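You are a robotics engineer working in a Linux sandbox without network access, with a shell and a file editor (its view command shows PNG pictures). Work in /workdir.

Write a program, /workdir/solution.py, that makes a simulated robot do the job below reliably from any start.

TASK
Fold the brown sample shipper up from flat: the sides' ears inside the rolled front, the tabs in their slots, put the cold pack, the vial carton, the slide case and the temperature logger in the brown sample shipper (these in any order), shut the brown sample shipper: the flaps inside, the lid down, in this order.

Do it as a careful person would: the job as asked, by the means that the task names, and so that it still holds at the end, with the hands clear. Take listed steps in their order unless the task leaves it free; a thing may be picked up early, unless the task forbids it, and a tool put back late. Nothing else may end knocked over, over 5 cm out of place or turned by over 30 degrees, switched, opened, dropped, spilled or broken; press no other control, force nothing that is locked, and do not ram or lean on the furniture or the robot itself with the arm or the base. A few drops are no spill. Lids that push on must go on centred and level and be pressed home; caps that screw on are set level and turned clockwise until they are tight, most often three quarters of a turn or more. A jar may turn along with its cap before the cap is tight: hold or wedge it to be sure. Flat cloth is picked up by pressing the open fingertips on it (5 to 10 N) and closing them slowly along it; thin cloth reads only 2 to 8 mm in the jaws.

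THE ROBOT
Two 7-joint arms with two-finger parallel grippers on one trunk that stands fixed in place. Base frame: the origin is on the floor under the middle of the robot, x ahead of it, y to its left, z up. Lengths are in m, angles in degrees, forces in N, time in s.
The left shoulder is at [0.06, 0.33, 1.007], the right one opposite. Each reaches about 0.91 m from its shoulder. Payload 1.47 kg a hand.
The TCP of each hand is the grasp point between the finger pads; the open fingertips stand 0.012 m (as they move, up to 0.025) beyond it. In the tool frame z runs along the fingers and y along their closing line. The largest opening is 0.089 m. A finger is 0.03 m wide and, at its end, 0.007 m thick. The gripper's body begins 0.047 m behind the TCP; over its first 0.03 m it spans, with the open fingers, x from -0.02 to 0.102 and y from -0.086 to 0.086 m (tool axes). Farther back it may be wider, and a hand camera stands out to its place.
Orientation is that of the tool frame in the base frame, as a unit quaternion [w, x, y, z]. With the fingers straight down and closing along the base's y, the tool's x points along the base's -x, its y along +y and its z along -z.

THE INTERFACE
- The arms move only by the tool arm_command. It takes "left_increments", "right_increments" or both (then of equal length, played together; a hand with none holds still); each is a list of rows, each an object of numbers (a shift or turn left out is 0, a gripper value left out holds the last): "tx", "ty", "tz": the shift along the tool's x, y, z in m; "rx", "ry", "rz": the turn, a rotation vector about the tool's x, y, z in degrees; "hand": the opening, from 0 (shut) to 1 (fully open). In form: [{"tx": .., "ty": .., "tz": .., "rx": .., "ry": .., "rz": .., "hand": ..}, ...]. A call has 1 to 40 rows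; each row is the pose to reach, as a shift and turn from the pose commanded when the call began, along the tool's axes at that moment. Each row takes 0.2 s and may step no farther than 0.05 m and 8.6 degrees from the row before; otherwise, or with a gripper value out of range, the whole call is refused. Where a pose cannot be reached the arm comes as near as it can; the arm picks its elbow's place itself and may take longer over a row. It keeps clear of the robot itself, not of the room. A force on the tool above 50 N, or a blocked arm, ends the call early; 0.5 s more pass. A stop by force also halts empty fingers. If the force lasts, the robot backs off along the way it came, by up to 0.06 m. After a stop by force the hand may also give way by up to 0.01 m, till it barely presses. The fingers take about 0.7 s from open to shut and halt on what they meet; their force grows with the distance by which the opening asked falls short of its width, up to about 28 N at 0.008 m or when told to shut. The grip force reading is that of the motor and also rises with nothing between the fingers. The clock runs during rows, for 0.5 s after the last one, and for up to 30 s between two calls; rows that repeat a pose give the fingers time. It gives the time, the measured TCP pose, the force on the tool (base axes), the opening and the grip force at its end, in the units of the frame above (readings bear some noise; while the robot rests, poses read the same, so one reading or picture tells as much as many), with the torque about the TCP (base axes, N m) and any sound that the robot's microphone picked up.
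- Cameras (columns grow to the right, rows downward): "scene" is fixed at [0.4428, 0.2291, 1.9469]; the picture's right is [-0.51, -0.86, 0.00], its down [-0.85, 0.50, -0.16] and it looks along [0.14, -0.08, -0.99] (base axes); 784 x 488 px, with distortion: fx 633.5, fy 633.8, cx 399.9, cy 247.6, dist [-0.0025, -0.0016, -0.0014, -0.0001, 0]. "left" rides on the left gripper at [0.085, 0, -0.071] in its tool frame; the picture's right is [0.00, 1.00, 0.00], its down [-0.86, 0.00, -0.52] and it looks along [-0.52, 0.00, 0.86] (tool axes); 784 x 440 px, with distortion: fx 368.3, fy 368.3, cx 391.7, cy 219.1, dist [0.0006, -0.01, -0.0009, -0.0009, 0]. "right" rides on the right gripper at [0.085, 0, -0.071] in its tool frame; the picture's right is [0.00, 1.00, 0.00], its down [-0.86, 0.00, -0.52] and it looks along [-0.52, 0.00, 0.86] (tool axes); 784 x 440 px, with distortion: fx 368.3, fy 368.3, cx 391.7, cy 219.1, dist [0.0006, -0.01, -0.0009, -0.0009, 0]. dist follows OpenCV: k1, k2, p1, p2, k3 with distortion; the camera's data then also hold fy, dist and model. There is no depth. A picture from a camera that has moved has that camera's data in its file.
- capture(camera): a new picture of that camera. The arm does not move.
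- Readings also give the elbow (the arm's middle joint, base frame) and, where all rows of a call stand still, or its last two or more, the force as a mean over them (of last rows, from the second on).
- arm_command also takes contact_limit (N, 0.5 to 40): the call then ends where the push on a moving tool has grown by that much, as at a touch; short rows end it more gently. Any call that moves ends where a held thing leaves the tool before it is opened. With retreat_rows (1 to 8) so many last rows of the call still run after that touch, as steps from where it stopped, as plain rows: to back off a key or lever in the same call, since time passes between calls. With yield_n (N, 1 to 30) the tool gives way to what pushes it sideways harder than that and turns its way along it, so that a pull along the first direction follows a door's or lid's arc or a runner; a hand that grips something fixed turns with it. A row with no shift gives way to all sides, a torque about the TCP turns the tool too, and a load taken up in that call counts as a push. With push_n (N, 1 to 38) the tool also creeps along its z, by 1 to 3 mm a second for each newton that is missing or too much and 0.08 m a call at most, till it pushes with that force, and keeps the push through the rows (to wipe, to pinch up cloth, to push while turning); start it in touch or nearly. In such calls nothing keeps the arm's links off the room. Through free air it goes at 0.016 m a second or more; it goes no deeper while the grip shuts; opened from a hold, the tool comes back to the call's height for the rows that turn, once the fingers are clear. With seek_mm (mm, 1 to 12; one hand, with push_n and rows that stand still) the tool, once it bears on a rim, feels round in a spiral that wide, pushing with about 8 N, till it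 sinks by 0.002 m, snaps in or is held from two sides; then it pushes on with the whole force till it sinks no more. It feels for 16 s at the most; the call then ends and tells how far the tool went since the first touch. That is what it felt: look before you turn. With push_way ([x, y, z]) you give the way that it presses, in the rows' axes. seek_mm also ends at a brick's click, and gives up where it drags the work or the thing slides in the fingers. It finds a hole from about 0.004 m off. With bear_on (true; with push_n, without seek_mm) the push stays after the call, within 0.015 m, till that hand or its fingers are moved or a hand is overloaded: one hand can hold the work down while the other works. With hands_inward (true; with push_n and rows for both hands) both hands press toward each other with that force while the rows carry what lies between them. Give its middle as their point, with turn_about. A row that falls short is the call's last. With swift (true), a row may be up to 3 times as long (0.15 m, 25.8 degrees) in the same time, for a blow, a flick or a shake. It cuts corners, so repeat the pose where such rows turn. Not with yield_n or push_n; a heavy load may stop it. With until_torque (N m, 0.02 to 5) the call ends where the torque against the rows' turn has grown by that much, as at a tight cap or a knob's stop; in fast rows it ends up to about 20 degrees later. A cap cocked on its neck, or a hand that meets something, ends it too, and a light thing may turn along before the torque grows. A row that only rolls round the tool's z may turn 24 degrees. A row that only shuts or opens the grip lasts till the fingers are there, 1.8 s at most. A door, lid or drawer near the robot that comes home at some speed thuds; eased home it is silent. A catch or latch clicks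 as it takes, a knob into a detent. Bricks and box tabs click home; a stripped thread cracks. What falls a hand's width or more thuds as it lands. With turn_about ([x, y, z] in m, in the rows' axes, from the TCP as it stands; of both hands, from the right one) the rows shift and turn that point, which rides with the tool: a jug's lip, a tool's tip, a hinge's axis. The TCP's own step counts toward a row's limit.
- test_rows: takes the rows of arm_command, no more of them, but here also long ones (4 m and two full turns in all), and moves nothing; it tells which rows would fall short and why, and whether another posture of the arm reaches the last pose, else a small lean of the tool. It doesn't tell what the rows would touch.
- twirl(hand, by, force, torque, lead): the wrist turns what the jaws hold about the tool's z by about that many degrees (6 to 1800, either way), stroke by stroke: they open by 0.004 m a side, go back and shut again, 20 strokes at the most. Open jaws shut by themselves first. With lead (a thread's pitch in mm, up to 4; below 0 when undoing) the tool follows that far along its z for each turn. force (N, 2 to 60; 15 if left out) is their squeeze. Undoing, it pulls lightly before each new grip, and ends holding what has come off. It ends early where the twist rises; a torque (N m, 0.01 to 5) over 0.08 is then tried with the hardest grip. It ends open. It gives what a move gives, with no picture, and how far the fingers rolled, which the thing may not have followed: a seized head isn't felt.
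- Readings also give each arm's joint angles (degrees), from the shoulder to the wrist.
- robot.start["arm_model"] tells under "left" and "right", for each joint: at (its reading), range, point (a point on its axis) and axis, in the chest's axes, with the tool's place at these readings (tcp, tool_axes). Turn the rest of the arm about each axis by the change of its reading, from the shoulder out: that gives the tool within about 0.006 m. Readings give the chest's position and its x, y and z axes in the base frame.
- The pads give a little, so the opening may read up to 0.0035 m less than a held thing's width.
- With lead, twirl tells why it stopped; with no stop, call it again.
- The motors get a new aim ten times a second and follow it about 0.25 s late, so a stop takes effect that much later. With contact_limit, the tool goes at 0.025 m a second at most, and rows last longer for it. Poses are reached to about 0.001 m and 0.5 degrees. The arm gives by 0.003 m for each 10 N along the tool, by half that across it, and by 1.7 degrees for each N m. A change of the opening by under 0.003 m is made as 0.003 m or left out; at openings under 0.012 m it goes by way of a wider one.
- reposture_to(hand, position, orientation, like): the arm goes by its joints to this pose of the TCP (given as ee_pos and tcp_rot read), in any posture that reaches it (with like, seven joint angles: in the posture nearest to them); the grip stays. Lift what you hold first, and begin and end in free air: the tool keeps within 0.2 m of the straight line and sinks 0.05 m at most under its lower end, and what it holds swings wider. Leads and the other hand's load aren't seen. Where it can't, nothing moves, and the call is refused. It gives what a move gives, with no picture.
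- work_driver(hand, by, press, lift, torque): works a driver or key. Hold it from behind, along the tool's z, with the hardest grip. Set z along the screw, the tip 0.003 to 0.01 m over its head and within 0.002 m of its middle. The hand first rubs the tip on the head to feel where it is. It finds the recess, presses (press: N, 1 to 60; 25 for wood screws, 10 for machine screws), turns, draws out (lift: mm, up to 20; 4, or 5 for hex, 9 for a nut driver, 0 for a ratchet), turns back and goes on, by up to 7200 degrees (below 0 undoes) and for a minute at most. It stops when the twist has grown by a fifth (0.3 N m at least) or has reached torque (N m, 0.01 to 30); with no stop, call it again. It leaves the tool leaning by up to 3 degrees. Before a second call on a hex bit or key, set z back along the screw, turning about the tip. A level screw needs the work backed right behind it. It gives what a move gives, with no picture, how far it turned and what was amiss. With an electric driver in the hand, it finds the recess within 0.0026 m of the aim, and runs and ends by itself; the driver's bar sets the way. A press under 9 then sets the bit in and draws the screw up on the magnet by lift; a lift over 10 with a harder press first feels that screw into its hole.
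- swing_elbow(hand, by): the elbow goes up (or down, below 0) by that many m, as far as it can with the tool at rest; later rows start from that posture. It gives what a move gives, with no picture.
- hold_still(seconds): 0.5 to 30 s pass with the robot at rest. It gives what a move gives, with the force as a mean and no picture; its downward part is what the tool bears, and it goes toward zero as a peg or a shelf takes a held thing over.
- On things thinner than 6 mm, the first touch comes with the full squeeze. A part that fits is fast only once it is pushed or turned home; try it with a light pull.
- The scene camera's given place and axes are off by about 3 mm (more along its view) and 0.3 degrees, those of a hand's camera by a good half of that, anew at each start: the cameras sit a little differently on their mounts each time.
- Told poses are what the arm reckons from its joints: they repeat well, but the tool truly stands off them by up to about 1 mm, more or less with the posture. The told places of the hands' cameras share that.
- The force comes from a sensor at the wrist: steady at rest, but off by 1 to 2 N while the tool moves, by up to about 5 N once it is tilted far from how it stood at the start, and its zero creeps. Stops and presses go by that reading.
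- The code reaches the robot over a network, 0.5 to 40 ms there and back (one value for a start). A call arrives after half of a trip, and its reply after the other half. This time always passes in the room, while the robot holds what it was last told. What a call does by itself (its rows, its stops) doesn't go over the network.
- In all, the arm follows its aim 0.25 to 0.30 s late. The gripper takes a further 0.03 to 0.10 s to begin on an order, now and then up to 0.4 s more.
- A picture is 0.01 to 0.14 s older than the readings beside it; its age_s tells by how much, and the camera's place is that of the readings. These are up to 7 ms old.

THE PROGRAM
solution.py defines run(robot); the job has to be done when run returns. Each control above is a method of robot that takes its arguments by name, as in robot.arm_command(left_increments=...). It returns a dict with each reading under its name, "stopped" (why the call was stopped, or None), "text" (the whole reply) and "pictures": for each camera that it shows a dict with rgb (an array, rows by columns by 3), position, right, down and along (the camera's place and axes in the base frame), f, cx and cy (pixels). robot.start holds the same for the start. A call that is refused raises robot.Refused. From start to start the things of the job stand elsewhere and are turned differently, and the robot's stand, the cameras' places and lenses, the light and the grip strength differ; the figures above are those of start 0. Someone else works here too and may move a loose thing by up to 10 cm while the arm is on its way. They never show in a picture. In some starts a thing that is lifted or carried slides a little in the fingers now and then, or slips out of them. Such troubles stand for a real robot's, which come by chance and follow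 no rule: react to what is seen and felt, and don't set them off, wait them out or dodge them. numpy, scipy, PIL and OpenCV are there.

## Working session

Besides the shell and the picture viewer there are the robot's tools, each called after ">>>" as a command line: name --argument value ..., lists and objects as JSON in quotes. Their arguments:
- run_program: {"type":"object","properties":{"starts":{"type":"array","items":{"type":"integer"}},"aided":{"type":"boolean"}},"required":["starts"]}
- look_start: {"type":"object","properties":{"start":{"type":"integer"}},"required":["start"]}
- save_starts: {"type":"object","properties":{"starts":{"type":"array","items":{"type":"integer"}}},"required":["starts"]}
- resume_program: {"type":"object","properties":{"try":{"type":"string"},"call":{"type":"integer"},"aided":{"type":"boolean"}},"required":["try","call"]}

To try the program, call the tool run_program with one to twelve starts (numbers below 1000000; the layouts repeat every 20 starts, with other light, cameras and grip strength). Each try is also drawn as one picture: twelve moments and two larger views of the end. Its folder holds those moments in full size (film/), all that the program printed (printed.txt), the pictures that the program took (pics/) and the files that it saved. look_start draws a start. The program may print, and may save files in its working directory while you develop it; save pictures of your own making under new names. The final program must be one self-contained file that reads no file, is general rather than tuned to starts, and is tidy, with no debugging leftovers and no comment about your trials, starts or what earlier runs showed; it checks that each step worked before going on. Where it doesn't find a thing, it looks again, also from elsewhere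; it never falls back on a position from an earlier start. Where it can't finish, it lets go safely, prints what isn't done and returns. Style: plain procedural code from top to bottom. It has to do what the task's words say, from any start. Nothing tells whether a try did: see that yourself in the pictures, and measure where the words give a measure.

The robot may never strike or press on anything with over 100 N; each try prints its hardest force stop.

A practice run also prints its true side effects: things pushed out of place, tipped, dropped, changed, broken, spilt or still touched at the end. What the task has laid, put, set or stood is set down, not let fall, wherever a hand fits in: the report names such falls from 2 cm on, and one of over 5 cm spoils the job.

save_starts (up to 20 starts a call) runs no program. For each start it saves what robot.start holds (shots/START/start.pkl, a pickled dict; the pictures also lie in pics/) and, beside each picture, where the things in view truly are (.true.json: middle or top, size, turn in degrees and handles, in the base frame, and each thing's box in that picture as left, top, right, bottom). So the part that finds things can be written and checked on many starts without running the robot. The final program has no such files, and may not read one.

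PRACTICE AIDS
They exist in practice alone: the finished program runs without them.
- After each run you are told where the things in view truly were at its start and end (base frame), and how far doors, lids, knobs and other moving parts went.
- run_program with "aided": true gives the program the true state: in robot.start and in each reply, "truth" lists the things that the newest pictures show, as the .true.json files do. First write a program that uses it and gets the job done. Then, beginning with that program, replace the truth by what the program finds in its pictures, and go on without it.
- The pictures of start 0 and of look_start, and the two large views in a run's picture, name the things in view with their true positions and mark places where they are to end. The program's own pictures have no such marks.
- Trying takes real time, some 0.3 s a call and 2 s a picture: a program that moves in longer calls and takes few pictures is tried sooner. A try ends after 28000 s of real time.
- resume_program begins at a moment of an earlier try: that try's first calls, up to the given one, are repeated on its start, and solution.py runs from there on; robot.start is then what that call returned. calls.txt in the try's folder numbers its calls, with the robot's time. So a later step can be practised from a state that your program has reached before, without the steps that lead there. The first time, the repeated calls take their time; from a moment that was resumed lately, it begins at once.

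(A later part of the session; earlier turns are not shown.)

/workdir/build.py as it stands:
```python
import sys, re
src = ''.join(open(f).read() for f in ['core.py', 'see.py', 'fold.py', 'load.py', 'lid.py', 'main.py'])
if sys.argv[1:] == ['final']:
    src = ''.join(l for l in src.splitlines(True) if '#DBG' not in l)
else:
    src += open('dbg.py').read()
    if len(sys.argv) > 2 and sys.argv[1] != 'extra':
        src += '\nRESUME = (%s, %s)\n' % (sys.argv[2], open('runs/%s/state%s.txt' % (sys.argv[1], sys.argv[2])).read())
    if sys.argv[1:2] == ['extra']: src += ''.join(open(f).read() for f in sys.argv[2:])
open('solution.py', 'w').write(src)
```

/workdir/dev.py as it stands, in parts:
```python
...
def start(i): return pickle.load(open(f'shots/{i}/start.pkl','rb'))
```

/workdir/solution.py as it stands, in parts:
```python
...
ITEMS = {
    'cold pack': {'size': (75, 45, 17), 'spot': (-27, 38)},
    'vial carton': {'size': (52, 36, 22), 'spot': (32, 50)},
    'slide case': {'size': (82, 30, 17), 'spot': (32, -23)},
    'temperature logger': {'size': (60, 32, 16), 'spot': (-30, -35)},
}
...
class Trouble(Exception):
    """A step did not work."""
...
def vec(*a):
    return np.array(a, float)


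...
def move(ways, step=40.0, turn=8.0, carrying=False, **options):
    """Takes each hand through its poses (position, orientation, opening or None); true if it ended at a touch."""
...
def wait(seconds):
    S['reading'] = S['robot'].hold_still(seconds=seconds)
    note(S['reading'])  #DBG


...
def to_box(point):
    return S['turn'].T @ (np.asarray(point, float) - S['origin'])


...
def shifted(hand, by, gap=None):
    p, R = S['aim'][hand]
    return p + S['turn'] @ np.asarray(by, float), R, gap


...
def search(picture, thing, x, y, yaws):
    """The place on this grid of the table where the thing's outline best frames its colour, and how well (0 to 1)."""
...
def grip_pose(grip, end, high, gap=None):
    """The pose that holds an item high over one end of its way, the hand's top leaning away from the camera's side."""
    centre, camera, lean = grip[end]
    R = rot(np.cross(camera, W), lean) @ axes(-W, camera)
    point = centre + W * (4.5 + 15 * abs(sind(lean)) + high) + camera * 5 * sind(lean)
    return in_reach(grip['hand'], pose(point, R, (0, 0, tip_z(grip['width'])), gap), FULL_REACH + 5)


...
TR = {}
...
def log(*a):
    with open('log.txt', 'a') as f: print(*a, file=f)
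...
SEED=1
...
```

```bash
cd /workdir && grep -h "===== 5" runs/053_start{68,69,71,75,76,77,78,79}/log.txt; cat > x2.py <<'E'

real_lower, real_begin = lower_item, begin
DROPS = {}
def begin(robot):
    global RESUME, RNG
    RESUME = min(STATES.items(), key=lambda e: abs(e[0] - robot.start['t']))[1]
    RNG = np.random.default_rng(int(robot.start['t']) + SEED)
    return real_begin(robot)
def lower_item(grip, name, way):
    if grip['to'][0][2] > 0 and grip['from'][0][1] < -120 and DROPS.get(name, 0) < 2 and RNG.random() < 0.8:
        DROPS[name] = DROPS.get(name, 0) + 1
        v = RNG.uniform(-120, -55) if RNG.random() < 0.85 else RNG.uniform(-55, grip['to'][0][1])
        grip['drop'] = (vec(grip['to'][0][0], v, 0),) + grip['to'][1:]
        log('EMULATED DROP', name, round(v))
        move({grip['hand']: way[:-1] + [grip_pose(grip, 'drop', 56)]}, carrying=True)
        move({grip['hand']: shifted(grip['hand'], (0, 8, 0), grip['width'] + 5)})
        wait(0.5); t = TR[name]; log('   fell to', to_box(np.array(t['centre']) * 1000), 'tilt', t['tilt'])
        raise Trouble('emulated')
    return real_lower(grip, name, way)
def slide_for_creases():
    for n in ITEMS: t = TR[n]; log('final', n, to_box(np.array(t['centre']) * 1000), t['tilt'], t['yaw'])
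    raise SystemExit
E
cat > mk2.sh <<'E'
python3 build.py
python3 - $1 <<'P' >> solution.py
import re,sys
d={}
for k in (68,69,71,75,76,77,78,79):
    t=float(re.search(r'===== 5 put the items in ([\d.]+)',open('runs/053_start%d/log.txt'%k).read()).group(1))
    d[t]=(5,eval(open('runs/053_start%d/state5.txt'%k).read()))
print('STATES =',repr(d)); print('SEED =',sys.argv[1])
P
cat x2.py >> solution.py
sed -i 's/range(12 if step is load_items else 4)/range(16 if step is load_items else 4)/' solution.py
E
sh mk2.sh 1; python3 -c "import ast;ast.parse(open('solution.py').read())"
```

```text
===== 5 put in item 1 365.1 call 237
===== 5 put in item 1 373.1 call 240
===== 5 put in item 1 406.8 call 269
===== 5 put in item 1 375.6 call 238
===== 5 put in item 1 381.9 call 243
===== 5 put in item 1 374.5 call 237
===== 5 put in item 1 376.9 call 241
===== 5 put in item 1 363.7 call 241Traceback (most recent call last):
  File "<stdin>", line 4, in <module>
AttributeError: 'NoneType' object has no attribute 'group'
```

```bash
cd /workdir && sed -i 's/put the items in (/put in item 1 (/; s/for k in (68,69,71,75,76,77,78,79)/for k in (69,71,76,78,79)/' mk2.sh && sh mk2.sh 1; python3 -c "import ast;ast.parse(open('solution.py').read())"
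```

```text
(no output)
```

>>> resume_program --try "053_start69" --call 240 --aided true

```text
start 69: the program ran to its end; ended at 7101 s after 5516 calls; force stops 0; side effects: none; picture: runs/055_start69/film.png
truly, at the start (base frame, m): brown sample shipper middle [0.517, 0.077, 0.851], turned -4.0 degrees; cold pack middle [0.42, -0.233, 0.858], turned -79.0 degrees; brown sample shipper inside top [0.517, 0.079, 0.853], turned -4.0 degrees; vial carton middle [0.508, -0.18, 0.861], turned -87.0 degrees; slide case middle [0.57, -0.205, 0.858], turned -102.0 degrees; temperature logger middle [0.661, -0.187, 0.858], turned -73.0 degrees; brown sample shipper left side middle [0.418, 0.084, 0.851], turned to 0.0 degrees (shut 90.0, open 0.0); brown sample shipper left back ear middle [0.426, 0.197, 0.851], turned to 0.0 degrees (shut 90.0, open 0.0); brown sample shipper left front ear middle [0.41, -0.033, 0.851], turned to -0.0 degrees (shut 90.0, open 0.0); brown sample shipper back wall middle [0.524, 0.191, 0.851], turned to -0.0 degrees (shut 90.0, open 0.0); brown sample shipper front wall middle [0.509, -0.037, 0.851], turned to -0.0 degrees (shut 90.0, open 0.0); brown sample shipper left lid wing middle [0.443, 0.309, 0.851], turned to 0.0 degrees (shut 90.0, open 0.0); brown sample shipper wall top middle [0.507, -0.063, 0.851], turned to 0.0 degrees (shut 90.0, open 0.0); brown sample shipper inner wall middle [0.505, -0.088, 0.851], turned to 0.0 degrees (shut 90.0, open 0.0); brown sample shipper lid middle [0.532, 0.3, 0.851], turned to 0.0 degrees (shut 90.0, open 0.0); brown sample shipper right side middle [0.616, 0.07, 0.851], turned to 0.0 degrees (shut 90.0, open 0.0)
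truly, at the end (base frame, m): brown sample shipper middle [0.515, 0.082, 0.852], turned -6.0 degrees; cold pack middle [0.503, -0.059, 0.858], turned 85.0 degrees; brown sample shipper inside top [0.515, 0.084, 0.853], turned -6.0 degrees; vial carton middle [0.508, -0.18, 0.861], turned -87.0 degrees; slide case middle [0.57, -0.205, 0.858], turned -102.0 degrees; temperature logger middle [0.661, -0.187, 0.858], turned -73.0 degrees; brown sample shipper left lid wing middle [0.448, 0.316, 0.852], turned to 0.0 degrees (shut 90.0, open 0.0); brown sample shipper left back ear middle [0.472, 0.175, 0.874], turned to 91.4 degrees (shut 90.0, open 0.0); brown sample shipper lid middle [0.536, 0.305, 0.851], turned to 0.1 degrees (shut 90.0, open 0.0); thumb nut middle [0.451, -0.553, 0.876], turned -90.0 degrees; brown sample shipper lid flap middle [0.547, 0.409, 0.852], turned to 0.0 degrees (shut 90.0, open 0.0); brown sample shipper back wall middle [0.526, 0.196, 0.852], turned to -0.2 degrees (shut 90.0, open 0.0); brown sample shipper left side middle [0.438, 0.09, 0.874], turned to 89.4 degrees (shut 90.0, open 0.0); purple vial middle [0.451, -0.595, 0.876], turned -90.0 degrees; brown sample shipper right back ear middle [0.574, 0.164, 0.874], turned to 92.0 degrees (shut 90.0, open 0.0); thumb nut middle [0.535, -0.553, 0.876], turned -90.0 degrees
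truly, parts that move: brown sample shipper left side turns from 90 (shut) to 0 (open) degrees: 0 at the start, 0 to 139.4 on the way, 89.4 at the end; brown sample shipper left back ear turns from 90 (shut) to 0 (open) degrees: 0 at the start, -10.4 to 161 on the way, 91.4 at the end; brown sample shipper left front ear turns from 90 (shut) to 0 (open) degrees: -0 at the start, -10.4 to 164.2 on the way, 89.6 at the end; brown sample shipper back wall turns from 90 (shut) to 0 (open) degrees: -0 at the start, -0.5 to 0.3 on the way, -0.2 at the end; brown sample shipper front wall turns from 90 (shut) to 0 (open) degrees: -0 at the start, -0.1 to 90.8 on the way, 89.4 at the end; brown sample shipper left lid wing turns from 90 (shut) to 0 (open) degrees: 0 at the start, 0 to 0 on the way, 0 at the end; brown sample shipper wall top turns from 90 (shut) to 0 (open) degrees: 0 at the start, 0 to 91.9 on the way, 90 at the end; brown sample shipper inner wall turns from 90 (shut) to 0 (open) degrees: 0 at the start, 0 to 137.6 on the way, 89.1 at the end
Trouble: emulated.
Trouble: the fingers met something on the way to the cold pack.
Trouble: the fingers met something on the way to the cold pack.
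Trouble: the cold pack is not at its spot.
Trouble: the cold pack is not at its spot.
Trouble: stopped in row 6 (right hand): the held thing left the tool; the commanded pose is now the measured one.
Trouble: the cold pack is not at its spot.
Trouble: stopped in row 6 (right hand): the held thing left the tool; the commanded pose is now the measured one.
Trouble: the cold pack is not at its spot.
Trouble: the cold pack is not at its spot.
Trouble: stopped in row 5 (right hand): the held thing left the tool; the commanded pose is now the measured one.
Trouble: the cold pack is not at its spot.
Trouble: stopped in row 6 (right hand): the held thing left the tool; the commanded pose is now the measured one.
Trouble: the cold pack is not at its spot.
Trouble: the cold pack is not at its spot.
Trouble: the cold pack is not at its spot.
Not done: put the items in; make room for the lid; crease the near wing; crease the far wing; crease the flap; make room for the hands; tuck the flaps in and shut the lid.
```

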